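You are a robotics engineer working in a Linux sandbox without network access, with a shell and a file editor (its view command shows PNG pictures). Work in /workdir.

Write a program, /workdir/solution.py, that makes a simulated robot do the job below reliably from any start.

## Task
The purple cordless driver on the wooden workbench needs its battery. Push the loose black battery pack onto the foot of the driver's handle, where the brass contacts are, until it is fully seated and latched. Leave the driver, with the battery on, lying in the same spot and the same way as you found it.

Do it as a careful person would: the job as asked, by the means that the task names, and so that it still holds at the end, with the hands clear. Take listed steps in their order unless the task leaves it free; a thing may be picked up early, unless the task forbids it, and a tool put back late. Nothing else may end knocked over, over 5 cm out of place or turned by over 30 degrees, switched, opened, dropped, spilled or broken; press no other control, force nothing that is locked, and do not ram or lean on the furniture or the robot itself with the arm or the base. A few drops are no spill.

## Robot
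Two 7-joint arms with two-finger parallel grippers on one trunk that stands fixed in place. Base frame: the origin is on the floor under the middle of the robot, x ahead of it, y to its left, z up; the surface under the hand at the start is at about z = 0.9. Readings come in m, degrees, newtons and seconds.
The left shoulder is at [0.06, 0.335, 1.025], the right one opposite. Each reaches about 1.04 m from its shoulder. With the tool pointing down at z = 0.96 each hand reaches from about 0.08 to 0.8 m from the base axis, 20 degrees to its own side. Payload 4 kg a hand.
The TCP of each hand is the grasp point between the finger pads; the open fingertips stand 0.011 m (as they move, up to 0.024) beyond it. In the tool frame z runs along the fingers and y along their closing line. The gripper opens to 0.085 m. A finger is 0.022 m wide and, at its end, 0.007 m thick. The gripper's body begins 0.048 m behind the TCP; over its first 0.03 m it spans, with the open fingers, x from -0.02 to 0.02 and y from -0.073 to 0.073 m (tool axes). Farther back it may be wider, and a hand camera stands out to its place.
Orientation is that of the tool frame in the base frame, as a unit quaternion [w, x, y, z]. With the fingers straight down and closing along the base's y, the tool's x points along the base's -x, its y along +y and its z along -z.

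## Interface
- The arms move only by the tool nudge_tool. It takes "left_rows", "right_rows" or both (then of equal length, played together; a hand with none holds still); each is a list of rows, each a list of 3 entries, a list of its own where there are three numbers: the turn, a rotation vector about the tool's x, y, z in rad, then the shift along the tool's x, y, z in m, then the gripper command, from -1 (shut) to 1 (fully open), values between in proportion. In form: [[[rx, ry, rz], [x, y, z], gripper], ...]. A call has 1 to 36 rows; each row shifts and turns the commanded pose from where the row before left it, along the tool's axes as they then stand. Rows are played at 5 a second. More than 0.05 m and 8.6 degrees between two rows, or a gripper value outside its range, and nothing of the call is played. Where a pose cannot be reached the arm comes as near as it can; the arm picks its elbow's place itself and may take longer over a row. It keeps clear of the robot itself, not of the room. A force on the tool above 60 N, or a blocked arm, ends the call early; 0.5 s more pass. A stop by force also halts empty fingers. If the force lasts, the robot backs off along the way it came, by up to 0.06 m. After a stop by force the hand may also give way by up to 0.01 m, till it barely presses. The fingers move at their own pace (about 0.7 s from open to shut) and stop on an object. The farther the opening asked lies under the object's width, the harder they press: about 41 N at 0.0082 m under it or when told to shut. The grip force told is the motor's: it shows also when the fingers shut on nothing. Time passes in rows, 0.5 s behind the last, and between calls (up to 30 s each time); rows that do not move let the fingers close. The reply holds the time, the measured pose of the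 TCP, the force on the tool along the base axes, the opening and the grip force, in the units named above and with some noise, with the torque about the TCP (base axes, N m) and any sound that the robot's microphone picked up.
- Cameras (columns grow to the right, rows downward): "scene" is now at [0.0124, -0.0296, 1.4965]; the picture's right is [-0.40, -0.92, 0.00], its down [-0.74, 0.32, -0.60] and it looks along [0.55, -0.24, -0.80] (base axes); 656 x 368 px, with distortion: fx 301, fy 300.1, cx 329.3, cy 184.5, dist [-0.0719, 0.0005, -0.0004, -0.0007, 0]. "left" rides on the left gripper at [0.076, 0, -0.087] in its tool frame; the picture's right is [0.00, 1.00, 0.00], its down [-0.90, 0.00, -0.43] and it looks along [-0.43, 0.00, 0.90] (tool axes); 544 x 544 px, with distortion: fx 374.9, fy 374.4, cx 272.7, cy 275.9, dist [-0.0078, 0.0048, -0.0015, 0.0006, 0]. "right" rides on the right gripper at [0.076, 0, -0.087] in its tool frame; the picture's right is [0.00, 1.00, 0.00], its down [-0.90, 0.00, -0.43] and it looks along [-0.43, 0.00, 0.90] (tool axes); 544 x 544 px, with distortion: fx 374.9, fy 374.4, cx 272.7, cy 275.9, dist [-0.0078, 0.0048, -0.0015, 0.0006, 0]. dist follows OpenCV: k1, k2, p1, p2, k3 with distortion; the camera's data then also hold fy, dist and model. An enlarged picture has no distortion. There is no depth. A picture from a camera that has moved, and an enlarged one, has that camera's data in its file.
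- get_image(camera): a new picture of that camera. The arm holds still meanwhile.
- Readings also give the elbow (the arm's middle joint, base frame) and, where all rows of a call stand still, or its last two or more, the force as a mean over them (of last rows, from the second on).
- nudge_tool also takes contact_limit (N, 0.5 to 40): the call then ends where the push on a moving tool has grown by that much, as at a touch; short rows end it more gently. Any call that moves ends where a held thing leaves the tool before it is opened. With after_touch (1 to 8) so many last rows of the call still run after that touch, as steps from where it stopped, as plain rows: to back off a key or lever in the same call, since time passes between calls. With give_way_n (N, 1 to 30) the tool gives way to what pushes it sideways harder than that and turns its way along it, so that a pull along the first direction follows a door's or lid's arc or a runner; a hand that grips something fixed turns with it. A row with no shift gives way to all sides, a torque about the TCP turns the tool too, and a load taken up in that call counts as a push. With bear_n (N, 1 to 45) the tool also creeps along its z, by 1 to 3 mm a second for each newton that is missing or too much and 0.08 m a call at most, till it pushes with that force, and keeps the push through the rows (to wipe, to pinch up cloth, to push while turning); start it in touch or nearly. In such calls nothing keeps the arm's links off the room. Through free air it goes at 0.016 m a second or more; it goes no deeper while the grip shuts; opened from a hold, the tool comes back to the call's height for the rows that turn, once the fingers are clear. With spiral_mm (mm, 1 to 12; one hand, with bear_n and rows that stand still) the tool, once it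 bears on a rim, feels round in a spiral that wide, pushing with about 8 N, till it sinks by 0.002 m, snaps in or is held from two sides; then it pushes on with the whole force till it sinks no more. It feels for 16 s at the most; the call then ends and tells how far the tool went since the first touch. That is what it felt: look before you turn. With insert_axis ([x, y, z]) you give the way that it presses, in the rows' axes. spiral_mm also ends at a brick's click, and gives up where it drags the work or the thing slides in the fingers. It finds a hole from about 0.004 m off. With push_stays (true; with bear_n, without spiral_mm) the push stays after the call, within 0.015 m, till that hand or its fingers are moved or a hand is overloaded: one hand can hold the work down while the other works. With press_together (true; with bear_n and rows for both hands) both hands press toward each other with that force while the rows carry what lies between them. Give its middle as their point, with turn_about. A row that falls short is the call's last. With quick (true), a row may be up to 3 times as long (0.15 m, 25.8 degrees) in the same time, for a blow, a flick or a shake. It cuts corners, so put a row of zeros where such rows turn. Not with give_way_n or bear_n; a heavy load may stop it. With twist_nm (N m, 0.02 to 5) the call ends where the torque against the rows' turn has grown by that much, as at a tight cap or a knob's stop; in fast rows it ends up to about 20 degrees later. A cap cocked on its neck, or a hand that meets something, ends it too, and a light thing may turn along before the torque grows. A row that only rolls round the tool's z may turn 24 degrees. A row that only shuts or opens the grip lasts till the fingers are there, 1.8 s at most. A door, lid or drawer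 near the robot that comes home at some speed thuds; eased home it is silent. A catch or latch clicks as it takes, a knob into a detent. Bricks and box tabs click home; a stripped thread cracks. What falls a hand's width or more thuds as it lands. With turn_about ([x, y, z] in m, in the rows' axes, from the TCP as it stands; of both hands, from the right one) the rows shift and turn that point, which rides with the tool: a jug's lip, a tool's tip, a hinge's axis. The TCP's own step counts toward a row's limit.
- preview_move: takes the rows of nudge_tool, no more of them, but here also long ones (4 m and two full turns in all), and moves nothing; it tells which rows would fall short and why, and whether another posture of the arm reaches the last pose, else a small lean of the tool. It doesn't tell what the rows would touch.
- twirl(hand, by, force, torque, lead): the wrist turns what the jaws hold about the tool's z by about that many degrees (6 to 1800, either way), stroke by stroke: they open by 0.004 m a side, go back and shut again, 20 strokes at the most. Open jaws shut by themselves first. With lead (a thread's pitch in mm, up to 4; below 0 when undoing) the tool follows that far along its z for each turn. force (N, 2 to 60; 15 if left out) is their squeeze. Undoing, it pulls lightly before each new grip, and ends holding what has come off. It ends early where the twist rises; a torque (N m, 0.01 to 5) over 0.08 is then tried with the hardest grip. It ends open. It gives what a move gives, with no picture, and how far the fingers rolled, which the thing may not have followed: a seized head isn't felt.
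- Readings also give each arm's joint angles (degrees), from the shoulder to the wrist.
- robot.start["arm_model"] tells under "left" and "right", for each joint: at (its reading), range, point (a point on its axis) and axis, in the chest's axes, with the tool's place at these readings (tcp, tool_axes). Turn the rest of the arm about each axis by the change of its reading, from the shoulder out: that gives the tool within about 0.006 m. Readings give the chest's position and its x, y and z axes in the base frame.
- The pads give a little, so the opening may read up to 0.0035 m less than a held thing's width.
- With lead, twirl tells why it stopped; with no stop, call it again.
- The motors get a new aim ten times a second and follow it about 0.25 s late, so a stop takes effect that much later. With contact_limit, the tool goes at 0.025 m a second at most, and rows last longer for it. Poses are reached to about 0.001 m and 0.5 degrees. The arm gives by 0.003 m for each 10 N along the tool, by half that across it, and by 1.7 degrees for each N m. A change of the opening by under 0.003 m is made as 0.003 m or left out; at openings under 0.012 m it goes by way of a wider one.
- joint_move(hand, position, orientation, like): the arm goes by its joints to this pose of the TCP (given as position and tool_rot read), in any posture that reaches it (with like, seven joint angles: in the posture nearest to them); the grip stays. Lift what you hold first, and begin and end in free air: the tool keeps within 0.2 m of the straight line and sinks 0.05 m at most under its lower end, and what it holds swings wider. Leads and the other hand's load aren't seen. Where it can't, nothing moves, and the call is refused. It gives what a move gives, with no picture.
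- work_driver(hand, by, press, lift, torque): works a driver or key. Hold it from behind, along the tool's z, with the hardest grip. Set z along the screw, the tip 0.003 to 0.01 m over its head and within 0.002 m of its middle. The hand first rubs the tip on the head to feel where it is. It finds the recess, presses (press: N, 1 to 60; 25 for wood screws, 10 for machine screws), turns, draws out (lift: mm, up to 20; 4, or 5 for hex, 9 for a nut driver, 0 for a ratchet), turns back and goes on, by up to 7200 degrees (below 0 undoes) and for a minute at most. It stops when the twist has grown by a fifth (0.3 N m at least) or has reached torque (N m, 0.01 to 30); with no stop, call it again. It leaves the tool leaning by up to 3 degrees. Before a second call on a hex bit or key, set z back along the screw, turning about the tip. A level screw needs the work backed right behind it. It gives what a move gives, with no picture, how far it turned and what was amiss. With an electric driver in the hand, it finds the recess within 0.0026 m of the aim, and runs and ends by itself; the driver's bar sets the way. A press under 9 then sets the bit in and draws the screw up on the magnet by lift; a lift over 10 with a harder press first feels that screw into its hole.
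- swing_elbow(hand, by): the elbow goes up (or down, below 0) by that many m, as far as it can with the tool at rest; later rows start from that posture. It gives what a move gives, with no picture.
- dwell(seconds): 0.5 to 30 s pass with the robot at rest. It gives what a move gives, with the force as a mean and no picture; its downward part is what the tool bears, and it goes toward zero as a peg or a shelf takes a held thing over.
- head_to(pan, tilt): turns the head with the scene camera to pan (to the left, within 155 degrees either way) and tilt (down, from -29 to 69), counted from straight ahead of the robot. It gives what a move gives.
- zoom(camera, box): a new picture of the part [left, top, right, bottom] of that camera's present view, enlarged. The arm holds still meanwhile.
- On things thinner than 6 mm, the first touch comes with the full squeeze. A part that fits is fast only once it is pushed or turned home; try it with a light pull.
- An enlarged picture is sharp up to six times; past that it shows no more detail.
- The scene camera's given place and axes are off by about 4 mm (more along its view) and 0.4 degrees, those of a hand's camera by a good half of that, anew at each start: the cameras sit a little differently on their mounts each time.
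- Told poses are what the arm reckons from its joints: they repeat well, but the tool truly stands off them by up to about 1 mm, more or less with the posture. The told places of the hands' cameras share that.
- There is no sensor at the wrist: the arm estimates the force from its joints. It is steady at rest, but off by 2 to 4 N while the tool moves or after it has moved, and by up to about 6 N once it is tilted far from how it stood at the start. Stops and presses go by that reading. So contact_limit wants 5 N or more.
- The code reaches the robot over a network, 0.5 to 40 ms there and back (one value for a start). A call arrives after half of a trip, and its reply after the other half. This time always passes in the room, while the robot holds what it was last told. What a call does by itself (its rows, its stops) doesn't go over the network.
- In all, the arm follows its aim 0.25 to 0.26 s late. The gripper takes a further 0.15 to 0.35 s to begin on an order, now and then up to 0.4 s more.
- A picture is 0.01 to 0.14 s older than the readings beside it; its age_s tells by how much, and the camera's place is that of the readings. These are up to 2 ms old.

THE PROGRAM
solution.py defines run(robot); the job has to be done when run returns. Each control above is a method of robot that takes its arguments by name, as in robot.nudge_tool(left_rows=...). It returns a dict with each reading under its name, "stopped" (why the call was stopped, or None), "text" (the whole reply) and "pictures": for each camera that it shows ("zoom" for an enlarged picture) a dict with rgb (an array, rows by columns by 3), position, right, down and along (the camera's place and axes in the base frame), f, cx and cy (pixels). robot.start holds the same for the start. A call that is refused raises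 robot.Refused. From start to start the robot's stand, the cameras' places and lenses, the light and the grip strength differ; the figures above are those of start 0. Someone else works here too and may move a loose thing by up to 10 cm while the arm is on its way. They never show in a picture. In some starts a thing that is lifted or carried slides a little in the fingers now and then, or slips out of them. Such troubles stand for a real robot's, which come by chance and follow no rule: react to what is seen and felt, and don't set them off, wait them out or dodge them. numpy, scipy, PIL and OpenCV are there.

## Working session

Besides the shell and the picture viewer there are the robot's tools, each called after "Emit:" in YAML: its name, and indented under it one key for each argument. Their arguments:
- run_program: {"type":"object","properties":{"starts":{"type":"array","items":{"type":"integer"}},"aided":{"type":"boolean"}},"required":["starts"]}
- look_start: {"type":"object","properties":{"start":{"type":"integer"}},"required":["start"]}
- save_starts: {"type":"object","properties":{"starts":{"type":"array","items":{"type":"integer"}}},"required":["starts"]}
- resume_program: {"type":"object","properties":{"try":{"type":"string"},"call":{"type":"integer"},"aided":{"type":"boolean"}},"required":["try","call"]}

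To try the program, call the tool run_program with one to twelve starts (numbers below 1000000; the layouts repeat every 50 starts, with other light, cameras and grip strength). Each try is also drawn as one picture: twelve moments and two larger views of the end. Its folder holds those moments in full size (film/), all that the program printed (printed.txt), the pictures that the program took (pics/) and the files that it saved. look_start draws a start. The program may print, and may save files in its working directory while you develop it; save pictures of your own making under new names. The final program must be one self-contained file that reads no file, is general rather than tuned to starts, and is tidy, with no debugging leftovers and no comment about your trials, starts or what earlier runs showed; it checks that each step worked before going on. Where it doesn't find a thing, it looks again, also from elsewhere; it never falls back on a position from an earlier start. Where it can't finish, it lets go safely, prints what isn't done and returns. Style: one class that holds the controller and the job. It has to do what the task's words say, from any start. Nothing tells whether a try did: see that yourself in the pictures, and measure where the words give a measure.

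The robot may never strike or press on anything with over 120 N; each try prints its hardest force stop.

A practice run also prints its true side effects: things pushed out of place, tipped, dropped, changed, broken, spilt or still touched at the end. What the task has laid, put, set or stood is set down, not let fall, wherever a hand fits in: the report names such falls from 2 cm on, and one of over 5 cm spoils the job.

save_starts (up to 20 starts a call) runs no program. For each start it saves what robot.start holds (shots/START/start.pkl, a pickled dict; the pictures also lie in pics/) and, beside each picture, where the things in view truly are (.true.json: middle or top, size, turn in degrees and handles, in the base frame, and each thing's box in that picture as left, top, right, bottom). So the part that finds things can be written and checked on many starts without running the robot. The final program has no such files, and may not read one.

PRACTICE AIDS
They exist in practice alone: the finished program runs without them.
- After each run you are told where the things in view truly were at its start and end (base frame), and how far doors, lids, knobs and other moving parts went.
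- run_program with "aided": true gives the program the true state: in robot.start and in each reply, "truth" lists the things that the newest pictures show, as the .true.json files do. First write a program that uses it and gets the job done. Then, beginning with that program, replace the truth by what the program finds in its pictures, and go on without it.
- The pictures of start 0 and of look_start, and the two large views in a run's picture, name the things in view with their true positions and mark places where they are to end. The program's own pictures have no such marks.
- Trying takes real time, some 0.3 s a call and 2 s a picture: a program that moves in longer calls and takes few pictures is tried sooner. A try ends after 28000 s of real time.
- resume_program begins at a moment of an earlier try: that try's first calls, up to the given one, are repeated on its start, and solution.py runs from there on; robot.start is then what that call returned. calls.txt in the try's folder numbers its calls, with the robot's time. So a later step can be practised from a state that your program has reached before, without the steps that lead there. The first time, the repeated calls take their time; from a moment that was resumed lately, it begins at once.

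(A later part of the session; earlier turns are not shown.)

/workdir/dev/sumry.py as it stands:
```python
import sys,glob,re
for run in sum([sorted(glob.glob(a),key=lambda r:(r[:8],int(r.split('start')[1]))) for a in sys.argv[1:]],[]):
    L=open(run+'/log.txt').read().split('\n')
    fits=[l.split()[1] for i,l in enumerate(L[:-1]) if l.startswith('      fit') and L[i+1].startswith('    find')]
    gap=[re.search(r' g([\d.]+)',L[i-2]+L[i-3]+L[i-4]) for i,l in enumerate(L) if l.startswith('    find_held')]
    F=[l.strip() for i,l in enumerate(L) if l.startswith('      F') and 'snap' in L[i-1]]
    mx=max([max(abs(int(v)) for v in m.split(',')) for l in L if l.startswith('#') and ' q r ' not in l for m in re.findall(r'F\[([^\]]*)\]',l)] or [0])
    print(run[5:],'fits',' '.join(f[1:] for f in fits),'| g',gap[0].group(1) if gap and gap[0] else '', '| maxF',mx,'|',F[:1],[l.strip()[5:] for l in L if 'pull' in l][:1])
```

Emit:
run_program:
  starts: [11,8,14,15,16,17]

```text
start 11: the program ran to its end; ended at 106 s after 74 calls; force stops 0; side effects: none; picture: runs/025_start11/film.png
truly, at the start (base frame, m): cordless driver middle [0.663, -0.08, 0.928], turned -135.0 degrees; weathered deck board middle [0.41, -0.368, 0.911], turned -137.0 degrees; driver trigger middle [0.697, -0.059, 0.928], slid to -0.0 (shut 0.0, open 0.007); paint brush middle [0.53, -0.403, 0.908], turned 49.0 degrees
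truly, at the end (base frame, m): cordless driver middle [0.663, -0.081, 0.929], turned -135.0 degrees; battery pack middle [0.629, 0.037, 0.93], turned 45.0 degrees; driver trigger middle [0.697, -0.06, 0.929], slid to -0.0 (shut 0.0, open 0.007); direction switch middle [0.772, -0.108, 0.933], turned to 0.1 degrees (shut 0.0, open 56.0); paint brush middle [0.53, -0.403, 0.908], turned 49.0 degrees; heat gun middle [0.842, -0.415, 0.935], turned 35.0 degrees; weathered deck board middle [0.41, -0.368, 0.911], turned -137.0 degrees; scaled hose barb middle [0.955, -0.007, 0.922], turned 45.0 degrees; heat gun cord middle [0.913, -0.326, 0.91]; ultrasonic bath power button middle [0.988, -0.174, 0.926], slid to -0.0 (shut 0.0, open 0.002); scaled return nozzle middle [1.025, 0.063, 0.914], turned 45.0 degrees; ultrasonic bath timer knob middle [1.027, -0.127, 0.932], turned to 0.0 degrees (shut 0.0, open 270.0)
truly, parts that move: driver trigger slides from 0 (shut) to 7 (open) mm: -0 at the start, -0 to -0 on the way, -0 at the end; print key slides from 0 (shut) to 4 (open) mm: -0 at the start, -0 to -0 on the way, -0 at the end; word dial turns from 0 (shut) to 140 (open) degrees: 0 at the start, 0 to 0 on the way, 0 at the end; heat gun switch turns from 0 (shut) to 56 (open) degrees: -0 at the start, -0 to -0 on the way, -0 at the end; direction switch turns from 0 (shut) to 56 (open) degrees: 0 at the start, 0 to 0.1 on the way, 0.1 at the end; ultrasonic bath timer knob turns from 0 (shut) to 270 (open) degrees: 0 at the start, 0 to 0 on the way, 0 at the end; ultrasonic bath power button slides from 0 (shut) to 2 (open) mm: -0 at the start, -0 to -0 on the way, -0 at the end
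SLID [ 1.2  4.8 -0.9] [-0.9  0.4  0.8]
PRESS snap [22.6, 24.6]

start 8: the program ran to its end; ended at 109 s after 82 calls; force stops 0; side effects: none; picture: runs/025_start8/film.png
truly, at the start (base frame, m): cordless driver middle [0.592, -0.15, 0.928], turned -135.0 degrees; weathered deck board middle [0.339, -0.438, 0.911], turned -137.0 degrees; driver trigger middle [0.626, -0.13, 0.928], slid to -0.0 (shut 0.0, open 0.007); paint brush middle [0.46, -0.474, 0.908], turned 49.0 degrees
truly, at the end (base frame, m): cordless driver middle [0.59, -0.153, 0.929], turned -135.0 degrees; battery pack middle [0.556, -0.036, 0.931], turned 45.0 degrees; driver trigger middle [0.624, -0.133, 0.929], slid to -0.0 (shut 0.0, open 0.007); direction switch middle [0.699, -0.181, 0.933], turned to 0.1 degrees (shut 0.0, open 56.0); paint brush middle [0.46, -0.474, 0.908], turned 49.0 degrees; weathered deck board middle [0.339, -0.438, 0.911], turned -137.0 degrees; heat gun middle [0.771, -0.485, 0.935], turned 35.0 degrees; scaled hose barb middle [0.884, -0.078, 0.922], turned 45.0 degrees; heat gun cord middle [0.842, -0.397, 0.91]; scaled return nozzle middle [0.955, -0.007, 0.914], turned 45.0 degrees; ultrasonic bath power button middle [0.917, -0.245, 0.926], slid to -0.0 (shut 0.0, open 0.002); word dial middle [0.562, -0.711, 0.995], turned to 0.0 degrees (shut 0.0, open 140.0); ultrasonic bath timer knob middle [0.956, -0.198, 0.932], turned to 0.0 degrees (shut 0.0, open 270.0)
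truly, parts that move: driver trigger slides from 0 (shut) to 7 (open) mm: -0 at the start, -0 to -0 on the way, -0 at the end; word dial turns from 0 (shut) to 140 (open) degrees: 0 at the start, 0 to 0 on the way, 0 at the end; print key slides from 0 (shut) to 4 (open) mm: -0 at the start, -0 to -0 on the way, -0 at the end; direction switch turns from 0 (shut) to 56 (open) degrees: 0 at the start, 0 to 0.1 on the way, 0.1 at the end; heat gun switch turns from 0 (shut) to 56 (open) degrees: -0 at the start, -0 to -0 on the way, -0 at the end; ultrasonic bath timer knob turns from 0 (shut) to 270 (open) degrees: 0 at the start, 0 to 0 on the way, 0 at the end; ultrasonic bath power button slides from 0 (shut) to 2 (open) mm: -0 at the start, -0 to -0 on the way, -0 at the end
SLID [-1.8 -2.8  3.6] [-0.9  0.3  0.2]
PRESS snap [30.5, 35.1]

start 14: the program ran to its end; ended at 106 s after 78 calls; force stops 0; side effects: none; picture: runs/025_start14/film.png
truly, at the start (base frame, m): cordless driver middle [0.627, -0.115, 0.928], turned -135.0 degrees; driver trigger middle [0.661, -0.094, 0.928], slid to -0.0 (shut 0.0, open 0.007); weathered deck board middle [0.375, -0.403, 0.911], turned -137.0 degrees; paint brush middle [0.495, -0.439, 0.908], turned 49.0 degrees; direction switch middle [0.736, -0.142, 0.934], turned to 0.0 degrees (shut 0.0, open 56.0)
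truly, at the end (base frame, m): cordless driver middle [0.626, -0.116, 0.929], turned -135.0 degrees; battery pack middle [0.593, 0.002, 0.93], turned 45.0 degrees; driver trigger middle [0.66, -0.096, 0.929], slid to -0.0 (shut 0.0, open 0.007); direction switch middle [0.734, -0.144, 0.933], turned to 0.1 degrees (shut 0.0, open 56.0); paint brush middle [0.495, -0.439, 0.908], turned 49.0 degrees; heat gun switch middle [0.76, -0.422, 0.981], turned to -0.0 degrees (shut 0.0, open 56.0); weathered deck board middle [0.375, -0.403, 0.911], turned -137.0 degrees; heat gun middle [0.807, -0.45, 0.935], turned 35.0 degrees; scaled hose barb middle [0.919, -0.043, 0.922], turned 45.0 degrees; heat gun cord middle [0.877, -0.362, 0.91]; ultrasonic bath power button middle [0.953, -0.21, 0.926], slid to -0.0 (shut 0.0, open 0.002); scaled return nozzle middle [0.99, 0.028, 0.914], turned 45.0 degrees; word dial middle [0.597, -0.675, 0.995], turned to 0.0 degrees (shut 0.0, open 140.0); ultrasonic bath timer knob middle [0.991, -0.162, 0.932], turned to 0.0 degrees (shut 0.0, open 270.0)
truly, parts that move: driver trigger slides from 0 (shut) to 7 (open) mm: -0 at the start, -0 to -0 on the way, -0 at the end; direction switch turns from 0 (shut) to 56 (open) degrees: 0 at the start, 0 to 0.1 on the way, 0.1 at the end; print key slides from 0 (shut) to 4 (open) mm: -0 at the start, -0 to -0 on the way, -0 at the end; word dial turns from 0 (shut) to 140 (open) degrees: 0 at the start, 0 to 0 on the way, 0 at the end; heat gun switch turns from 0 (shut) to 56 (open) degrees: -0 at the start, -0 to -0 on the way, -0 at the end; ultrasonic bath timer knob turns from 0 (shut) to 270 (open) degrees: 0 at the start, 0 to 0 on the way, 0 at the end; ultrasonic bath power button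 slides from 0 (shut) to 2 (open) mm: -0 at the start, -0 to -0 on the way, -0 at the end
SLID [ 0.6  4.2 -1.7] [-0.6  0.1  0.3]
PRESS snap [25.4, 28.0]

start 15: the program ran to its end; ended at 101 s after 75 calls; force stops 0; side effects: none; picture: runs/025_start15/film.png
truly, at the start (base frame, m): cordless driver middle [0.592, -0.079, 0.928], turned -135.0 degrees; weathered deck board middle [0.339, -0.368, 0.911], turned -137.0 degrees; paint brush middle [0.46, -0.403, 0.908], turned 49.0 degrees; driver trigger middle [0.626, -0.059, 0.928], slid to -0.0 (shut 0.0, open 0.007)
truly, at the end (base frame, m): cordless driver middle [0.592, -0.081, 0.929], turned -135.0 degrees; battery pack middle [0.558, 0.037, 0.93], turned 45.0 degrees; driver trigger middle [0.626, -0.06, 0.929], slid to -0.0 (shut 0.0, open 0.007); direction switch middle [0.701, -0.108, 0.933], turned to 0.1 degrees (shut 0.0, open 56.0); paint brush middle [0.46, -0.403, 0.908], turned 49.0 degrees; heat gun middle [0.772, -0.414, 0.935], turned 35.0 degrees; weathered deck board middle [0.339, -0.368, 0.911], turned -137.0 degrees; heat gun cord middle [0.842, -0.326, 0.91]; scaled hose barb middle [0.884, -0.007, 0.922], turned 45.0 degrees; ultrasonic bath power button middle [0.917, -0.174, 0.926], slid to -0.0 (shut 0.0, open 0.002); scaled return nozzle middle [0.955, 0.064, 0.914], turned 45.0 degrees; ultrasonic bath timer knob middle [0.956, -0.127, 0.932], turned to 0.0 degrees (shut 0.0, open 270.0)
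truly, parts that move: driver trigger slides from 0 (shut) to 7 (open) mm: -0 at the start, -0 to -0 on the way, -0 at the end; print key slides from 0 (shut) to 4 (open) mm: -0 at the start, -0 to -0 on the way, -0 at the end; word dial turns from 0 (shut) to 140 (open) degrees: 0 at the start, 0 to 0 on the way, 0 at the end; heat gun switch turns from 0 (shut) to 56 (open) degrees: -0 at the start, -0 to -0 on the way, -0 at the end; direction switch turns from 0 (shut) to 56 (open) degrees: 0 at the start, 0 to 0.1 on the way, 0.1 at the end; ultrasonic bath timer knob turns from 0 (shut) to 270 (open) degrees: 0 at the start, 0 to 0 on the way, 0 at the end; ultrasonic bath power button slides from 0 (shut) to 2 (open) mm: -0 at the start, -0 to -0 on the way, -0 at the end; returns drawer slides from 0 (shut) to 115 (open) mm: 0 at the start, 0 to 0 on the way, 0 at the end
SLID [ 1.3  1.4 -2.4] [-0.1  0.3  0.2]
PRESS snap [21.9, 27.1]

start 16: the program ran to its end; ended at 107 s after 74 calls; force stops 0; side effects: none; picture: runs/025_start16/film.png
truly, at the start (base frame, m): cordless driver middle [0.663, -0.08, 0.928], turned -135.0 degrees; weathered deck board middle [0.41, -0.368, 0.911], turned -137.0 degrees; paint brush middle [0.53, -0.403, 0.908], turned 49.0 degrees
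truly, at the end (base frame, m): cordless driver middle [0.664, -0.079, 0.929], turned -135.0 degrees; battery pack middle [0.631, 0.039, 0.931], turned 45.0 degrees; driver trigger middle [0.698, -0.058, 0.929], slid to -0.0 (shut 0.0, open 0.007); direction switch middle [0.773, -0.106, 0.933], turned to 0.1 degrees (shut 0.0, open 56.0); paint brush middle [0.53, -0.403, 0.908], turned 49.0 degrees; heat gun middle [0.842, -0.415, 0.935], turned 35.0 degrees; weathered deck board middle [0.41, -0.368, 0.911], turned -137.0 degrees; scaled hose barb middle [0.955, -0.007, 0.922], turned 45.0 degrees; heat gun cord middle [0.913, -0.326, 0.91]; ultrasonic bath power button middle [0.988, -0.174, 0.926], slid to -0.0 (shut 0.0, open 0.002); scaled return nozzle middle [1.025, 0.063, 0.914], turned 45.0 degrees; ultrasonic bath timer knob middle [1.027, -0.127, 0.932], turned to 0.0 degrees (shut 0.0, open 270.0); tag printer middle [0.592, -0.635, 0.948], turned -135.0 degrees
truly, parts that move: print key slides from 0 (shut) to 4 (open) mm: -0 at the start, -0 to -0 on the way, -0 at the end; word dial turns from 0 (shut) to 140 (open) degrees: 0 at the start, 0 to 0 on the way, 0 at the end; heat gun switch turns from 0 (shut) to 56 (open) degrees: -0 at the start, -0 to -0 on the way, -0 at the end; vice jaw slides from 0 (shut) to 80 (open) mm: -0 at the start, -0 to -0 on the way, -0 at the end; direction switch turns from 0 (shut) to 56 (open) degrees: 0 at the start, 0 to 0.1 on the way, 0.1 at the end; driver trigger slides from 0 (shut) to 7 (open) mm: -0 at the start, -0 to -0 on the way, -0 at the end; ultrasonic bath timer knob turns from 0 (shut) to 270 (open) degrees: 0 at the start, 0 to 0 on the way, 0 at the end; ultrasonic bath power button slides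 from 0 (shut) to 2 (open) mm: -0 at the start, -0 to -0 on the way, -0 at the end
SLID [ 0.6 -4.4 -0.9] [-0.8  0.2 -0.3]
SLID [-0.8 -0.  -4.9] [ 0.   2.6 -0.2]
PRESS snap [21.2, 23.1]

start 17: the program ran to its end; ended at 110 s after 80 calls; force stops 0; side effects: none; picture: runs/025_start17/film.png
truly, at the start (base frame, m): cordless driver middle [0.663, -0.15, 0.928], turned -135.0 degrees; weathered deck board middle [0.41, -0.438, 0.911], turned -137.0 degrees; paint brush middle [0.53, -0.474, 0.908], turned 49.0 degrees; driver trigger middle [0.697, -0.13, 0.928], slid to -0.0 (shut 0.0, open 0.007); direction switch middle [0.771, -0.178, 0.934], turned to 0.0 degrees (shut 0.0, open 56.0)
truly, at the end (base frame, m): cordless driver middle [0.664, -0.148, 0.929], turned -135.0 degrees; battery pack middle [0.631, -0.03, 0.93], turned 45.0 degrees; driver trigger middle [0.698, -0.128, 0.929], slid to -0.0 (shut 0.0, open 0.007); direction switch middle [0.772, -0.176, 0.933], turned to 0.1 degrees (shut 0.0, open 56.0); paint brush middle [0.53, -0.474, 0.908], turned 49.0 degrees; weathered deck board middle [0.41, -0.438, 0.911], turned -137.0 degrees; heat gun middle [0.842, -0.485, 0.935], turned 35.0 degrees; scaled hose barb middle [0.955, -0.078, 0.922], turned 45.0 degrees; heat gun cord middle [0.913, -0.397, 0.91]; scaled return nozzle middle [1.025, -0.007, 0.914], turned 45.0 degrees; ultrasonic bath power button middle [0.988, -0.245, 0.926], slid to -0.0 (shut 0.0, open 0.002); ultrasonic bath timer knob middle [1.027, -0.198, 0.932], turned to 0.0 degrees (shut 0.0, open 270.0)
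truly, parts that move: driver trigger slides from 0 (shut) to 7 (open) mm: -0 at the start, -0 to -0 on the way, -0 at the end; direction switch turns from 0 (shut) to 56 (open) degrees: 0 at the start, 0 to 0.1 on the way, 0.1 at the end; word dial turns from 0 (shut) to 140 (open) degrees: 0 at the start, 0 to 0 on the way, 0 at the end; print key slides from 0 (shut) to 4 (open) mm: -0 at the start, -0 to -0 on the way, -0 at the end; heat gun switch turns from 0 (shut) to 56 (open) degrees: -0 at the start, -0 to -0 on the way, -0 at the end; ultrasonic bath timer knob turns from 0 (shut) to 270 (open) degrees: 0 at the start, 0 to 0 on the way, 0 at the end; ultrasonic bath power button slides from 0 (shut) to 2 (open) mm: -0 at the start, -0 to -0 on the way, -0 at the end
PRESS snap [30.6, 34.5]
```

```bash
cd /workdir && cp dev/main.py dev/main_v2.py && python dev/sumry.py 'runs/025*' && grep -h '^#4[0-9]' runs/025_start11/log.txt | cut -c1-200
```

```text
025_start8 fits .73 .94 .94 .87 .84 .71 .81 .72 .89 .75 .77 | g 60.1 | maxF 11 | ['F [-1.  7. 35.] rel [-0.3 -0.5 -0.3] [0.1 0.2 0.3]'] ['5.5 N, -0.5 mm']
025_start11 fits .70 .93 .92 .89 .87 .85 .73 .70 .85 .80 .77 | g 60.0 | maxF 11 | ['F [-2.  5. 25.] rel [-0.4 -1.2  0.1] [ 0.5 -0.3 -0.2]'] ['6.8 N, 0.3 mm']
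025_start14 fits .72 .94 .87 .85 .86 .80 .83 .71 .85 .76 .74 | g 60.1 | maxF 8 | ['F [ 0.  5. 28.] rel [ 0.2 -1.1 -0.5] [0.4 0.2 0. ]'] ['7.3 N, 0.4 mm']
025_start15 fits .70 .92 .95 .95 .78 .76 .75 .73 .88 .72 .70 | g 62.0 | maxF 11 | ['F [-3.  7. 27.] rel [-0.7  0.3 -1. ] [-0.6  0.8  0.2]'] ['8.7 N, -0.0 mm']
025_start16 fits .69 .92 .94 .93 .83 .86 .75 .70 .84 .80 .77 | g 60.2 | maxF 11 | ['F [ 2.  4. 23.] rel [ 0.6 -1.4 -4.5] [ 0.5  0.3 -0.4]'] ['9.4 N, -0.1 mm']
025_start17 fits .72 .93 .92 .87 .83 .70 .76 .67 .86 .74 .72 | g 59.9 | maxF 10 | ['F [ 1.  2. 35.] rel [ 0.2 -1.6 -0.3] [-0.2  0.3 -0.5]'] ['8.2 N, 0.3 mm']
#40 66.4 l [0.6842, -0.0113, 0.9538] g40.0 F[0, 1, -10] q[35, 59, 17, 28, -8, 87, -41]  
#42 68.5 r [0.6159, -0.1909, 0.9865] g60.0 F[2, 0, -2] q[-36, 50, -29, 105, 100, -58, 44]  
#45 71.7 r [0.5815, -0.0623, 0.9808] g60.0 F[1, 0, -2] q[-26, 50, -35, 116, 76, -49, 66]  
#46 73.1 r [0.582, -0.0624, 0.981] g60.0 F[2, 0, -3] q[-35, 58, -52, 116, 78, -35, 72]  
#49 75.7 r [0.6032, -0.0579, 0.9751] g60.0 F[0, 0, -2] q[-33, 60, -51, 112, 80, -34, 69]  
```

Emit:
run_program:
  starts: [18,19,20,21,22,23,24,25,26,27,28,29]

```text
start 18: the program ran to its end; ended at 104 s after 79 calls; force stops 0; side effects: none; picture: runs/026_start18/film.png
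truly, at the start (base frame, m): cordless driver middle [0.592, -0.15, 0.928], turned -135.0 degrees; driver trigger middle [0.626, -0.13, 0.928], slid to -0.0 (shut 0.0, open 0.007); weathered deck board middle [0.339, -0.438, 0.911], turned -137.0 degrees; direction switch middle [0.701, -0.178, 0.934], turned to 0.0 degrees (shut 0.0, open 56.0); paint brush middle [0.46, -0.474, 0.908], turned 49.0 degrees
truly, at the end (base frame, m): cordless driver middle [0.592, -0.151, 0.929], turned -135.0 degrees; battery pack middle [0.559, -0.033, 0.93], turned 45.0 degrees; driver trigger middle [0.626, -0.13, 0.929], slid to -0.0 (shut 0.0, open 0.007); direction switch middle [0.701, -0.178, 0.933], turned to 0.1 degrees (shut 0.0, open 56.0); paint brush middle [0.46, -0.474, 0.908], turned 49.0 degrees; heat gun switch middle [0.724, -0.457, 0.981], turned to -0.0 degrees (shut 0.0, open 56.0); heat gun middle [0.771, -0.485, 0.935], turned 35.0 degrees; weathered deck board middle [0.339, -0.438, 0.911], turned -137.0 degrees; scaled hose barb middle [0.884, -0.078, 0.922], turned 45.0 degrees; heat gun cord middle [0.842, -0.397, 0.91]; ultrasonic bath power button middle [0.917, -0.245, 0.926], slid to -0.0 (shut 0.0, open 0.002); scaled return nozzle middle [0.955, -0.007, 0.914], turned 45.0 degrees; ultrasonic bath timer knob middle [0.956, -0.198, 0.932], turned to 0.0 degrees (shut 0.0, open 270.0); word dial middle [0.562, -0.711, 0.995], turned to 0.0 degrees (shut 0.0, open 140.0)
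truly, parts that move: driver trigger slides from 0 (shut) to 7 (open) mm: -0 at the start, -0 to -0 on the way, -0 at the end; direction switch turns from 0 (shut) to 56 (open) degrees: 0 at the start, 0 to 0.1 on the way, 0.1 at the end; word dial turns from 0 (shut) to 140 (open) degrees: 0 at the start, 0 to 0 on the way, 0 at the end; print key slides from 0 (shut) to 4 (open) mm: -0 at the start, -0 to -0 on the way, -0 at the end; heat gun switch turns from 0 (shut) to 56 (open) degrees: -0 at the start, -0 to -0 on the way, -0 at the end; ultrasonic bath timer knob turns from 0 (shut) to 270 (open) degrees: 0 at the start, 0 to 0 on the way, 0 at the end; ultrasonic bath power button slides from 0 (shut) to 2 (open) mm: -0 at the start, -0 to -0 on the way, -0 at the end
PRESS snap [22.2, 25.6]

start 19: the program ran to its end; ended at 105 s after 74 calls; force stops 0; side effects: none; picture: runs/026_start19/film.png
truly, at the start (base frame, m): cordless driver middle [0.627, -0.115, 0.928], turned -135.0 degrees; weathered deck board middle [0.375, -0.403, 0.911], turned -137.0 degrees; paint brush middle [0.495, -0.439, 0.908], turned 49.0 degrees; driver trigger middle [0.661, -0.094, 0.928], slid to -0.0 (shut 0.0, open 0.007)
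truly, at the end (base frame, m): cordless driver middle [0.628, -0.116, 0.929], turned -135.0 degrees; battery pack middle [0.594, 0.001, 0.931], turned 45.0 degrees; driver trigger middle [0.662, -0.096, 0.929], slid to -0.0 (shut 0.0, open 0.007); direction switch middle [0.737, -0.143, 0.933], turned to 0.1 degrees (shut 0.0, open 56.0); paint brush middle [0.495, -0.439, 0.908], turned 49.0 degrees; weathered deck board middle [0.375, -0.403, 0.911], turned -137.0 degrees; heat gun middle [0.807, -0.45, 0.935], turned 35.0 degrees; scaled hose barb middle [0.919, -0.043, 0.922], turned 45.0 degrees; heat gun cord middle [0.877, -0.362, 0.91]; ultrasonic bath power button middle [0.953, -0.21, 0.926], slid to -0.0 (shut 0.0, open 0.002); scaled return nozzle middle [0.99, 0.028, 0.914], turned 45.0 degrees; word dial middle [0.597, -0.675, 0.995], turned to 0.0 degrees (shut 0.0, open 140.0); ultrasonic bath timer knob middle [0.991, -0.162, 0.932], turned to 0.0 degrees (shut 0.0, open 270.0); tag printer middle [0.557, -0.67, 0.948], turned -135.0 degrees
truly, parts that move: driver trigger slides from 0 (shut) to 7 (open) mm: -0 at the start, -0 to -0 on the way, -0 at the end; print key slides from 0 (shut) to 4 (open) mm: -0 at the start, -0 to -0 on the way, -0 at the end; word dial turns from 0 (shut) to 140 (open) degrees: 0 at the start, 0 to 0 on the way, 0 at the end; heat gun switch turns from 0 (shut) to 56 (open) degrees: -0 at the start, -0 to -0 on the way, -0 at the end; direction switch turns from 0 (shut) to 56 (open) degrees: 0 at the start, 0 to 0.1 on the way, 0.1 at the end; ultrasonic bath timer knob turns from 0 (shut) to 270 (open) degrees: 0 at the start, 0 to 0 on the way, 0 at the end; ultrasonic bath power button slides from 0 (shut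) to 2 (open) mm: -0 at the start, -0 to -0 on the way, -0 at the end
SLID [-0.1 -4.3 -2. ] [-0.7  0.3 -0.2]
PRESS snap [18.1, 21.4]

start 20: the program ran to its end; ended at 103 s after 74 calls; force stops 0; side effects: none; picture: runs/026_start20/film.png
truly, at the start (base frame, m): cordless driver middle [0.592, -0.08, 0.928], turned -135.0 degrees; weathered deck board middle [0.339, -0.368, 0.911], turned -137.0 degrees; paint brush middle [0.46, -0.403, 0.908], turned 49.0 degrees; driver trigger middle [0.626, -0.059, 0.928], slid to -0.0 (shut 0.0, open 0.007)
truly, at the end (base frame, m): cordless driver middle [0.596, -0.078, 0.929], turned -135.0 degrees; battery pack middle [0.562, 0.04, 0.93], turned 45.0 degrees; driver trigger middle [0.63, -0.057, 0.929], slid to -0.0 (shut 0.0, open 0.007); direction switch middle [0.705, -0.105, 0.933], turned to 0.1 degrees (shut 0.0, open 56.0); paint brush middle [0.46, -0.403, 0.908], turned 49.0 degrees; heat gun middle [0.771, -0.415, 0.935], turned 35.0 degrees; weathered deck board middle [0.339, -0.368, 0.911], turned -137.0 degrees; scaled hose barb middle [0.884, -0.007, 0.922], turned 45.0 degrees; heat gun cord middle [0.842, -0.326, 0.91]; ultrasonic bath power button middle [0.917, -0.174, 0.926], slid to -0.0 (shut 0.0, open 0.002); scaled return nozzle middle [0.955, 0.063, 0.914], turned 45.0 degrees; ultrasonic bath timer knob middle [0.956, -0.127, 0.932], turned to 0.0 degrees (shut 0.0, open 270.0)
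truly, parts that move: driver trigger slides from 0 (shut) to 7 (open) mm: -0 at the start, -0 to -0 on the way, -0 at the end; word dial turns from 0 (shut) to 140 (open) degrees: 0 at the start, 0 to 0 on the way, 0 at the end; heat gun switch turns from 0 (shut) to 56 (open) degrees: -0 at the start, -0 to -0 on the way, -0 at the end; print key slides from 0 (shut) to 4 (open) mm: -0 at the start, -0 to -0 on the way, -0 at the end; direction switch turns from 0 (shut) to 56 (open) degrees: 0 at the start, 0 to 0.1 on the way, 0.1 at the end; ultrasonic bath timer knob turns from 0 (shut) to 270 (open) degrees: 0 at the start, 0 to 0 on the way, 0 at the end; ultrasonic bath power button slides from 0 (shut) to 2 (open) mm: -0 at the start, -0 to -0 on the way, -0 at the end; returns drawer slides from 0 (shut) to 115 (open) mm: 0 at the start, 0 to 0 on the way, 0 at the end
SLID [ 0.4  3.9 -0. ] [-0.5 -0.1 -0.4]
PRESS snap [19.6, 21.3]

start 21: the program ran to its end; ended at 107 s after 76 calls; force stops 0; side effects: none; picture: runs/026_start21/film.png
truly, at the start (base frame, m): cordless driver middle [0.663, -0.08, 0.928], turned -135.0 degrees; weathered deck board middle [0.41, -0.368, 0.911], turned -137.0 degrees; driver trigger middle [0.697, -0.059, 0.928], slid to -0.0 (shut 0.0, open 0.007); paint brush middle [0.53, -0.403, 0.908], turned 49.0 degrees
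truly, at the end (base frame, m): cordless driver middle [0.664, -0.08, 0.929], turned -135.0 degrees; battery pack middle [0.629, 0.037, 0.931], turned 45.0 degrees; driver trigger middle [0.697, -0.06, 0.929], slid to -0.0 (shut 0.0, open 0.007); direction switch middle [0.772, -0.107, 0.933], turned to 0.1 degrees (shut 0.0, open 56.0); paint brush middle [0.53, -0.403, 0.908], turned 49.0 degrees; heat gun middle [0.842, -0.415, 0.935], turned 35.0 degrees; weathered deck board middle [0.41, -0.368, 0.911], turned -137.0 degrees; scaled hose barb middle [0.955, -0.007, 0.922], turned 45.0 degrees; heat gun cord middle [0.913, -0.326, 0.91]; ultrasonic bath power button middle [0.988, -0.174, 0.926], slid to -0.0 (shut 0.0, open 0.002); scaled return nozzle middle [1.025, 0.063, 0.914], turned 45.0 degrees; ultrasonic bath timer knob middle [1.027, -0.127, 0.932], turned to 0.0 degrees (shut 0.0, open 270.0); tag printer middle [0.592, -0.635, 0.948], turned -135.0 degrees
truly, parts that move: driver trigger slides from 0 (shut) to 7 (open) mm: -0 at the start, -0 to -0 on the way, -0 at the end; word dial turns from 0 (shut) to 140 (open) degrees: 0 at the start, 0 to 0 on the way, 0 at the end; heat gun switch turns from 0 (shut) to 56 (open) degrees: -0 at the start, -0 to -0 on the way, -0 at the end; vice jaw slides from 0 (shut) to 80 (open) mm: -0 at the start, -0 to -0 on the way, -0 at the end; print key slides from 0 (shut) to 4 (open) mm: -0 at the start, -0 to -0 on the way, -0 at the end; direction switch turns from 0 (shut) to 56 (open) degrees: 0 at the start, 0 to 0.1 on the way, 0.1 at the end; ultrasonic bath timer knob turns from 0 (shut) to 270 (open) degrees: 0 at the start, 0 to 0 on the way, 0 at the end; ultrasonic bath power button slides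 from 0 (shut) to 2 (open) mm: -0 at the start, -0 to -0 on the way, -0 at the end
PRESS snap [26.7, 29.0]

start 22: the program ran to its end; ended at 107 s after 75 calls; force stops 0; side effects: none; picture: runs/026_start22/film.png
truly, at the start (base frame, m): cordless driver middle [0.663, -0.15, 0.928], turned -135.0 degrees; driver trigger middle [0.697, -0.13, 0.928], slid to -0.0 (shut 0.0, open 0.007); weathered deck board middle [0.41, -0.438, 0.911], turned -137.0 degrees
truly, at the end (base frame, m): cordless driver middle [0.663, -0.15, 0.929], turned -135.0 degrees; battery pack middle [0.63, -0.032, 0.93], turned 45.0 degrees; driver trigger middle [0.697, -0.129, 0.929], slid to -0.0 (shut 0.0, open 0.007); direction switch middle [0.772, -0.178, 0.933], turned to 0.1 degrees (shut 0.0, open 56.0); paint brush middle [0.53, -0.474, 0.908], turned 49.0 degrees; weathered deck board middle [0.41, -0.438, 0.911], turned -137.0 degrees; heat gun middle [0.842, -0.485, 0.935], turned 35.0 degrees; scaled hose barb middle [0.955, -0.078, 0.922], turned 45.0 degrees; heat gun cord middle [0.913, -0.397, 0.91]; scaled return nozzle middle [1.025, -0.007, 0.914], turned 45.0 degrees; ultrasonic bath power button middle [0.988, -0.245, 0.926], slid to -0.0 (shut 0.0, open 0.002); ultrasonic bath timer knob middle [1.027, -0.198, 0.932], turned to 0.0 degrees (shut 0.0, open 270.0)
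truly, parts that move: driver trigger slides from 0 (shut) to 7 (open) mm: -0 at the start, -0 to -0 on the way, -0 at the end; word dial turns from 0 (shut) to 140 (open) degrees: 0 at the start, 0 to 0 on the way, 0 at the end; heat gun switch turns from 0 (shut) to 56 (open) degrees: -0 at the start, -0 to -0 on the way, -0 at the end; print key slides from 0 (shut) to 4 (open) mm: -0 at the start, -0 to -0 on the way, -0 at the end; direction switch turns from 0 (shut) to 56 (open) degrees: 0 at the start, 0 to 0.1 on the way, 0.1 at the end; ultrasonic bath timer knob turns from 0 (shut) to 270 (open) degrees: 0 at the start, 0 to 0 on the way, 0 at the end; ultrasonic bath power button slides from 0 (shut) to 2 (open) mm: -0 at the start, -0 to -0 on the way, -0 at the end
SLID [ 1.9  6.  -2.9] [-0.9  0.   0.1]
PRESS snap [18.9, 24.6]

start 23: the program ran to its end; ended at 105 s after 78 calls; force stops 0; side effects: none; picture: runs/026_start23/film.png
truly, at the start (base frame, m): cordless driver middle [0.592, -0.15, 0.928], turned -135.0 degrees; driver trigger middle [0.626, -0.13, 0.928], slid to -0.0 (shut 0.0, open 0.007); weathered deck board middle [0.339, -0.438, 0.911], turned -137.0 degrees; direction switch middle [0.701, -0.178, 0.934], turned to 0.0 degrees (shut 0.0, open 56.0); paint brush middle [0.46, -0.474, 0.908], turned 49.0 degrees; heat gun switch middle [0.724, -0.457, 0.981], turned to -0.0 degrees (shut 0.0, open 56.0)
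truly, at the end (base frame, m): cordless driver middle [0.594, -0.15, 0.929], turned -135.0 degrees; battery pack middle [0.56, -0.033, 0.931], turned 45.0 degrees; driver trigger middle [0.628, -0.129, 0.929], slid to -0.0 (shut 0.0, open 0.007); direction switch middle [0.703, -0.177, 0.933], turned to 0.1 degrees (shut 0.0, open 56.0); paint brush middle [0.46, -0.474, 0.908], turned 49.0 degrees; weathered deck board middle [0.339, -0.438, 0.911], turned -137.0 degrees; heat gun middle [0.771, -0.485, 0.935], turned 35.0 degrees; scaled hose barb middle [0.884, -0.078, 0.922], turned 45.0 degrees; heat gun cord middle [0.842, -0.397, 0.91]; ultrasonic bath power button middle [0.917, -0.245, 0.926], slid to -0.0 (shut 0.0, open 0.002); scaled return nozzle middle [0.955, -0.007, 0.914], turned 45.0 degrees; ultrasonic bath timer knob middle [0.956, -0.198, 0.932], turned to 0.0 degrees (shut 0.0, open 270.0); word dial middle [0.562, -0.711, 0.995], turned to 0.0 degrees (shut 0.0, open 140.0)
truly, parts that move: driver trigger slides from 0 (shut) to 7 (open) mm: -0 at the start, -0 to -0 on the way, -0 at the end; direction switch turns from 0 (shut) to 56 (open) degrees: 0 at the start, 0 to 0.1 on the way, 0.1 at the end; heat gun switch turns from 0 (shut) to 56 (open) degrees: -0 at the start, -0 to -0 on the way, -0 at the end; word dial turns from 0 (shut) to 140 (open) degrees: 0 at the start, 0 to 0 on the way, 0 at the end; print key slides from 0 (shut) to 4 (open) mm: -0 at the start, -0 to -0 on the way, -0 at the end; ultrasonic bath timer knob turns from 0 (shut) to 270 (open) degrees: 0 at the start, 0 to 0 on the way, 0 at the end; ultrasonic bath power button slides from 0 (shut) to 2 (open) mm: -0 at the start, -0 to -0 on the way, -0 at the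 end
SLID [-1.9 -0.4  3.8] [-0.6  0.3  0.2]
SLID [ -2.7   0.1 -12. ] [ 0.3  6.  -0.3]
SLID [ 0.5  0.1 -3. ] [0.1 0.1 0.1]
PRESS snap [20.2, 20.1]

start 24: the program ran to its end; ended at 109 s after 77 calls; force stops 0; side effects: none; picture: runs/026_start24/film.png
truly, at the start (base frame, m): cordless driver middle [0.627, -0.115, 0.928], turned -135.0 degrees; weathered deck board middle [0.375, -0.403, 0.911], turned -137.0 degrees; driver trigger middle [0.661, -0.094, 0.928], slid to -0.0 (shut 0.0, open 0.007); paint brush middle [0.495, -0.438, 0.908], turned 49.0 degrees
truly, at the end (base frame, m): cordless driver middle [0.627, -0.116, 0.929], turned -135.0 degrees; battery pack middle [0.594, 0.002, 0.931], turned 45.0 degrees; driver trigger middle [0.661, -0.095, 0.929], slid to -0.0 (shut 0.0, open 0.007); direction switch middle [0.735, -0.144, 0.933], turned to 0.1 degrees (shut 0.0, open 56.0); paint brush middle [0.495, -0.438, 0.908], turned 49.0 degrees; heat gun switch middle [0.76, -0.422, 0.981], turned to -0.0 degrees (shut 0.0, open 56.0); weathered deck board middle [0.375, -0.403, 0.911], turned -137.0 degrees; heat gun middle [0.807, -0.45, 0.935], turned 35.0 degrees; scaled hose barb middle [0.919, -0.042, 0.922], turned 45.0 degrees; heat gun cord middle [0.878, -0.361, 0.91]; ultrasonic bath power button middle [0.953, -0.209, 0.926], slid to -0.0 (shut 0.0, open 0.002); scaled return nozzle middle [0.99, 0.028, 0.914], turned 45.0 degrees; word dial middle [0.598, -0.675, 0.995], turned to 0.0 degrees (shut 0.0, open 140.0); ultrasonic bath timer knob middle [0.991, -0.162, 0.932], turned to 0.0 degrees (shut 0.0, open 270.0)
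truly, parts that move: driver trigger slides from 0 (shut) to 7 (open) mm: -0 at the start, -0 to -0 on the way, -0 at the end; print key slides from 0 (shut) to 4 (open) mm: -0 at the start, -0 to -0 on the way, -0 at the end; word dial turns from 0 (shut) to 140 (open) degrees: 0 at the start, 0 to 0 on the way, 0 at the end; heat gun switch turns from 0 (shut) to 56 (open) degrees: -0 at the start, -0 to -0 on the way, -0 at the end; direction switch turns from 0 (shut) to 56 (open) degrees: 0 at the start, 0 to 0.1 on the way, 0.1 at the end; ultrasonic bath timer knob turns from 0 (shut) to 270 (open) degrees: 0 at the start, 0 to 0 on the way, 0 at the end; ultrasonic bath power button slides from 0 (shut) to 2 (open) mm: -0 at the start, -0 to -0 on the way, -0 at the end
SLID [-0.4  3.8  2.4] [-0.4  0.1  0.2]
PRESS snap [22.3, 25.1]

start 25: the program ran to its end; ended at 103 s after 75 calls; force stops 0; side effects: none; picture: runs/026_start25/film.png
truly, at the start (base frame, m): cordless driver middle [0.592, -0.08, 0.928], turned -135.0 degrees; weathered deck board middle [0.339, -0.368, 0.911], turned -137.0 degrees; paint brush middle [0.46, -0.403, 0.908], turned 49.0 degrees; driver trigger middle [0.626, -0.059, 0.928], slid to -0.0 (shut 0.0, open 0.007); direction switch middle [0.701, -0.107, 0.934], turned to 0.0 degrees (shut 0.0, open 56.0); heat gun middle [0.771, -0.415, 0.935], turned 35.0 degrees
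truly, at the end (base frame, m): cordless driver middle [0.594, -0.078, 0.929], turned -135.0 degrees; battery pack middle [0.56, 0.039, 0.931], turned 45.0 degrees; driver trigger middle [0.628, -0.058, 0.929], slid to -0.0 (shut 0.0, open 0.007); direction switch middle [0.703, -0.105, 0.933], turned to 0.1 degrees (shut 0.0, open 56.0); paint brush middle [0.46, -0.403, 0.908], turned 49.0 degrees; heat gun middle [0.771, -0.415, 0.935], turned 35.0 degrees; weathered deck board middle [0.339, -0.368, 0.911], turned -137.0 degrees; scaled hose barb middle [0.884, -0.007, 0.922], turned 45.0 degrees; heat gun cord middle [0.842, -0.326, 0.91]; ultrasonic bath power button middle [0.917, -0.174, 0.926], slid to -0.0 (shut 0.0, open 0.002); scaled return nozzle middle [0.955, 0.063, 0.914], turned 45.0 degrees; ultrasonic bath timer knob middle [0.956, -0.127, 0.932], turned to 0.0 degrees (shut 0.0, open 270.0)
truly, parts that move: driver trigger slides from 0 (shut) to 7 (open) mm: -0 at the start, -0 to -0 on the way, -0 at the end; direction switch turns from 0 (shut) to 56 (open) degrees: 0 at the start, 0 to 0.1 on the way, 0.1 at the end; print key slides from 0 (shut) to 4 (open) mm: -0 at the start, -0 to -0 on the way, -0 at the end; word dial turns from 0 (shut) to 140 (open) degrees: 0 at the start, 0 to 0 on the way, 0 at the end; heat gun switch turns from 0 (shut) to 56 (open) degrees: -0 at the start, -0 to -0 on the way, -0 at the end; ultrasonic bath timer knob turns from 0 (shut) to 270 (open) degrees: 0 at the start, 0 to 0 on the way, 0 at the end; ultrasonic bath power button slides from 0 (shut) to 2 (open) mm: -0 at the start, -0 to -0 on the way, -0 at the end; returns drawer slides from 0 (shut) to 115 (open) mm: 0 at the start, 0 to 0 on the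 way, 0 at the end
SLID [ 1.8 -0.3 -5.9] [-0.4  0.1  0.2]
PRESS snap [22.4, 25.1]

start 26: the program ran to its end; ended at 103 s after 71 calls; force stops 0; side effects: none; picture: runs/026_start26/film.png
truly, at the start (base frame, m): cordless driver middle [0.663, -0.08, 0.928], turned -135.0 degrees; weathered deck board middle [0.41, -0.368, 0.911], turned -137.0 degrees; paint brush middle [0.53, -0.403, 0.908], turned 49.0 degrees; driver trigger middle [0.697, -0.059, 0.928], slid to -0.0 (shut 0.0, open 0.007); direction switch middle [0.771, -0.107, 0.934], turned to 0.0 degrees (shut 0.0, open 56.0)
truly, at the end (base frame, m): cordless driver middle [0.662, -0.081, 0.929], turned -135.0 degrees; battery pack middle [0.629, 0.037, 0.93], turned 45.0 degrees; driver trigger middle [0.696, -0.06, 0.929], slid to -0.0 (shut 0.0, open 0.007); direction switch middle [0.771, -0.108, 0.933], turned to 0.1 degrees (shut 0.0, open 56.0); paint brush middle [0.53, -0.403, 0.908], turned 49.0 degrees; heat gun middle [0.842, -0.415, 0.935], turned 35.0 degrees; weathered deck board middle [0.41, -0.368, 0.911], turned -137.0 degrees; heat gun cord middle [0.913, -0.326, 0.91]; scaled hose barb middle [0.955, -0.007, 0.922], turned 45.0 degrees; ultrasonic bath power button middle [0.988, -0.174, 0.926], slid to -0.0 (shut 0.0, open 0.002); scaled return nozzle middle [1.025, 0.063, 0.914], turned 45.0 degrees; ultrasonic bath timer knob middle [1.027, -0.127, 0.932], turned to 0.0 degrees (shut 0.0, open 270.0); tag printer middle [0.592, -0.635, 0.948], turned -135.0 degrees
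truly, parts that move: driver trigger slides from 0 (shut) to 7 (open) mm: -0 at the start, -0 to -0 on the way, -0 at the end; direction switch turns from 0 (shut) to 56 (open) degrees: 0 at the start, 0 to 0.1 on the way, 0.1 at the end; word dial turns from 0 (shut) to 140 (open) degrees: 0 at the start, 0 to 0 on the way, 0 at the end; vice jaw slides from 0 (shut) to 80 (open) mm: -0 at the start, -0 to -0 on the way, -0 at the end; print key slides from 0 (shut) to 4 (open) mm: -0 at the start, -0 to -0 on the way, -0 at the end; heat gun switch turns from 0 (shut) to 56 (open) degrees: -0 at the start, -0 to -0 on the way, -0 at the end; ultrasonic bath timer knob turns from 0 (shut) to 270 (open) degrees: 0 at the start, 0 to 0 on the way, 0 at the end; ultrasonic bath power button slides from 0 (shut) to 2 (open) mm: -0 at the start, -0 to -0 on the way, -0 at the end
PRESS snap [16.0, 20.1]

start 27: the program ran to its end; ended at 141 s after 114 calls; force stops 0; side effects: none; picture: runs/026_start27/film.png
truly, at the start (base frame, m): cordless driver middle [0.663, -0.15, 0.928], turned -135.0 degrees; weathered deck board middle [0.41, -0.438, 0.911], turned -137.0 degrees; paint brush middle [0.53, -0.474, 0.908], turned 49.0 degrees; driver trigger middle [0.697, -0.13, 0.928], slid to -0.0 (shut 0.0, open 0.007); direction switch middle [0.771, -0.178, 0.934], turned to 0.0 degrees (shut 0.0, open 56.0)
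truly, at the end (base frame, m): cordless driver middle [0.664, -0.153, 0.929], turned -135.0 degrees; battery pack middle [0.63, -0.035, 0.931], turned 45.0 degrees; driver trigger middle [0.698, -0.132, 0.929], slid to -0.0 (shut 0.0, open 0.007); direction switch middle [0.773, -0.179, 0.933], turned to 0.1 degrees (shut 0.0, open 56.0); paint brush middle [0.53, -0.474, 0.908], turned 49.0 degrees; weathered deck board middle [0.41, -0.438, 0.911], turned -137.0 degrees; heat gun middle [0.842, -0.485, 0.935], turned 35.0 degrees; scaled hose barb middle [0.955, -0.078, 0.922], turned 45.0 degrees; heat gun cord middle [0.913, -0.397, 0.91]; scaled return nozzle middle [1.025, -0.007, 0.914], turned 45.0 degrees; ultrasonic bath power button middle [0.988, -0.245, 0.926], slid to -0.0 (shut 0.0, open 0.002); ultrasonic bath timer knob middle [1.027, -0.198, 0.932], turned to 0.0 degrees (shut 0.0, open 270.0)
truly, parts that move: driver trigger slides from 0 (shut) to 7 (open) mm: -0 at the start, -0 to -0 on the way, -0 at the end; direction switch turns from 0 (shut) to 56 (open) degrees: 0 at the start, 0 to 0.1 on the way, 0.1 at the end; print key slides from 0 (shut) to 4 (open) mm: -0 at the start, -0 to -0 on the way, -0 at the end; word dial turns from 0 (shut) to 140 (open) degrees: 0 at the start, 0 to 0 on the way, 0 at the end; heat gun switch turns from 0 (shut) to 56 (open) degrees: -0 at the start, -0 to -0 on the way, -0 at the end; ultrasonic bath timer knob turns from 0 (shut) to 270 (open) degrees: 0 at the start, 0 to 0 on the way, 0 at the end; ultrasonic bath power button slides from 0 (shut) to 2 (open) mm: -0 at the start, -0 to -0 on the way, -0 at the end
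SLID [ 1.7  1.6 -4.8] [-0.2  0.   0.3]
SLID [-0.9 -0.4 -7.4] [-0.2  4.7 -0.5]
SLID [ 0.1  0.6 -3.7] [0.3 0.8 0.1]
PRESS NONE 41.6
NOT HOLDING
PRESS snap [25.2, 26.6]

start 28: the program ran to its end; ended at 111 s after 79 calls; force stops 0; side effects: none; picture: runs/026_start28/film.png
truly, at the start (base frame, m): cordless driver middle [0.592, -0.15, 0.928], turned -135.0 degrees; driver trigger middle [0.626, -0.13, 0.928], slid to -0.0 (shut 0.0, open 0.007); weathered deck board middle [0.339, -0.438, 0.911], turned -137.0 degrees; direction switch middle [0.701, -0.178, 0.934], turned to 0.0 degrees (shut 0.0, open 56.0); paint brush middle [0.46, -0.474, 0.908], turned 49.0 degrees
truly, at the end (base frame, m): cordless driver middle [0.594, -0.15, 0.929], turned -134.0 degrees; battery pack middle [0.559, -0.033, 0.931], turned 46.0 degrees; driver trigger middle [0.628, -0.129, 0.929], slid to -0.0 (shut 0.0, open 0.007); direction switch middle [0.703, -0.176, 0.933], turned to 0.1 degrees (shut 0.0, open 56.0); paint brush middle [0.46, -0.474, 0.908], turned 49.0 degrees; weathered deck board middle [0.339, -0.438, 0.911], turned -137.0 degrees; heat gun middle [0.772, -0.485, 0.935], turned 35.0 degrees; scaled hose barb middle [0.884, -0.078, 0.922], turned 45.0 degrees; heat gun cord middle [0.842, -0.397, 0.91]; scaled return nozzle middle [0.955, -0.007, 0.914], turned 45.0 degrees; ultrasonic bath power button middle [0.917, -0.245, 0.926], slid to -0.0 (shut 0.0, open 0.002); ultrasonic bath timer knob middle [0.956, -0.198, 0.932], turned to 0.0 degrees (shut 0.0, open 270.0); word dial middle [0.562, -0.711, 0.995], turned to 0.0 degrees (shut 0.0, open 140.0)
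truly, parts that move: driver trigger slides from 0 (shut) to 7 (open) mm: -0 at the start, -0 to -0 on the way, -0 at the end; direction switch turns from 0 (shut) to 56 (open) degrees: 0 at the start, 0 to 0.1 on the way, 0.1 at the end; word dial turns from 0 (shut) to 140 (open) degrees: 0 at the start, 0 to 0 on the way, 0 at the end; print key slides from 0 (shut) to 4 (open) mm: -0 at the start, -0 to -0 on the way, -0 at the end; heat gun switch turns from 0 (shut) to 56 (open) degrees: -0 at the start, -0 to -0 on the way, -0 at the end; ultrasonic bath timer knob turns from 0 (shut) to 270 (open) degrees: 0 at the start, 0 to 0 on the way, 0 at the end; ultrasonic bath power button slides from 0 (shut) to 2 (open) mm: -0 at the start, -0 to -0 on the way, -0 at the end
SLID [-0.8 -0.2 -4.1] [ 0.6  2.3 -0.4]
PRESS snap [21.8, 24.4]

start 29: the program ran to its end; ended at 112 s after 83 calls; force stops 0; side effects: none; picture: runs/026_start29/film.png
truly, at the start (base frame, m): cordless driver middle [0.627, -0.115, 0.928], turned -135.0 degrees; weathered deck board middle [0.375, -0.403, 0.911], turned -137.0 degrees; driver trigger middle [0.661, -0.094, 0.928], slid to -0.0 (shut 0.0, open 0.007); paint brush middle [0.495, -0.438, 0.908], turned 49.0 degrees; direction switch middle [0.736, -0.142, 0.934], turned to 0.0 degrees (shut 0.0, open 56.0)
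truly, at the end (base frame, m): cordless driver middle [0.63, -0.113, 0.929], turned -135.0 degrees; battery pack middle [0.597, 0.005, 0.93], turned 45.0 degrees; driver trigger middle [0.664, -0.093, 0.929], slid to -0.0 (shut 0.0, open 0.007); direction switch middle [0.739, -0.141, 0.933], turned to 0.1 degrees (shut 0.0, open 56.0); paint brush middle [0.495, -0.438, 0.908], turned 49.0 degrees; weathered deck board middle [0.375, -0.403, 0.911], turned -137.0 degrees; heat gun middle [0.807, -0.45, 0.935], turned 35.0 degrees; scaled hose barb middle [0.919, -0.042, 0.922], turned 45.0 degrees; heat gun cord middle [0.878, -0.361, 0.91]; ultrasonic bath power button middle [0.953, -0.209, 0.926], slid to -0.0 (shut 0.0, open 0.002); scaled return nozzle middle [0.99, 0.028, 0.914], turned 45.0 degrees; ultrasonic bath timer knob middle [0.991, -0.162, 0.932], turned to 0.0 degrees (shut 0.0, open 270.0); word dial middle [0.598, -0.675, 0.995], turned to 0.0 degrees (shut 0.0, open 140.0)
truly, parts that move: driver trigger slides from 0 (shut) to 7 (open) mm: -0 at the start, -0 to -0 on the way, -0 at the end; direction switch turns from 0 (shut) to 56 (open) degrees: 0 at the start, 0 to 0.1 on the way, 0.1 at the end; print key slides from 0 (shut) to 4 (open) mm: -0 at the start, -0 to -0 on the way, -0 at the end; word dial turns from 0 (shut) to 140 (open) degrees: 0 at the start, 0 to 0 on the way, 0 at the end; heat gun switch turns from 0 (shut) to 56 (open) degrees: -0 at the start, -0 to -0 on the way, -0 at the end; ultrasonic bath timer knob turns from 0 (shut) to 270 (open) degrees: 0 at the start, 0 to 0 on the way, 0 at the end; ultrasonic bath power button slides from 0 (shut) to 2 (open) mm: -0 at the start, -0 to -0 on the way, -0 at the end
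SLID [-1.2 -3.3  2.2] [-0.6  0.2 -0.4]
PRESS snap [31.6, 35.6]
```

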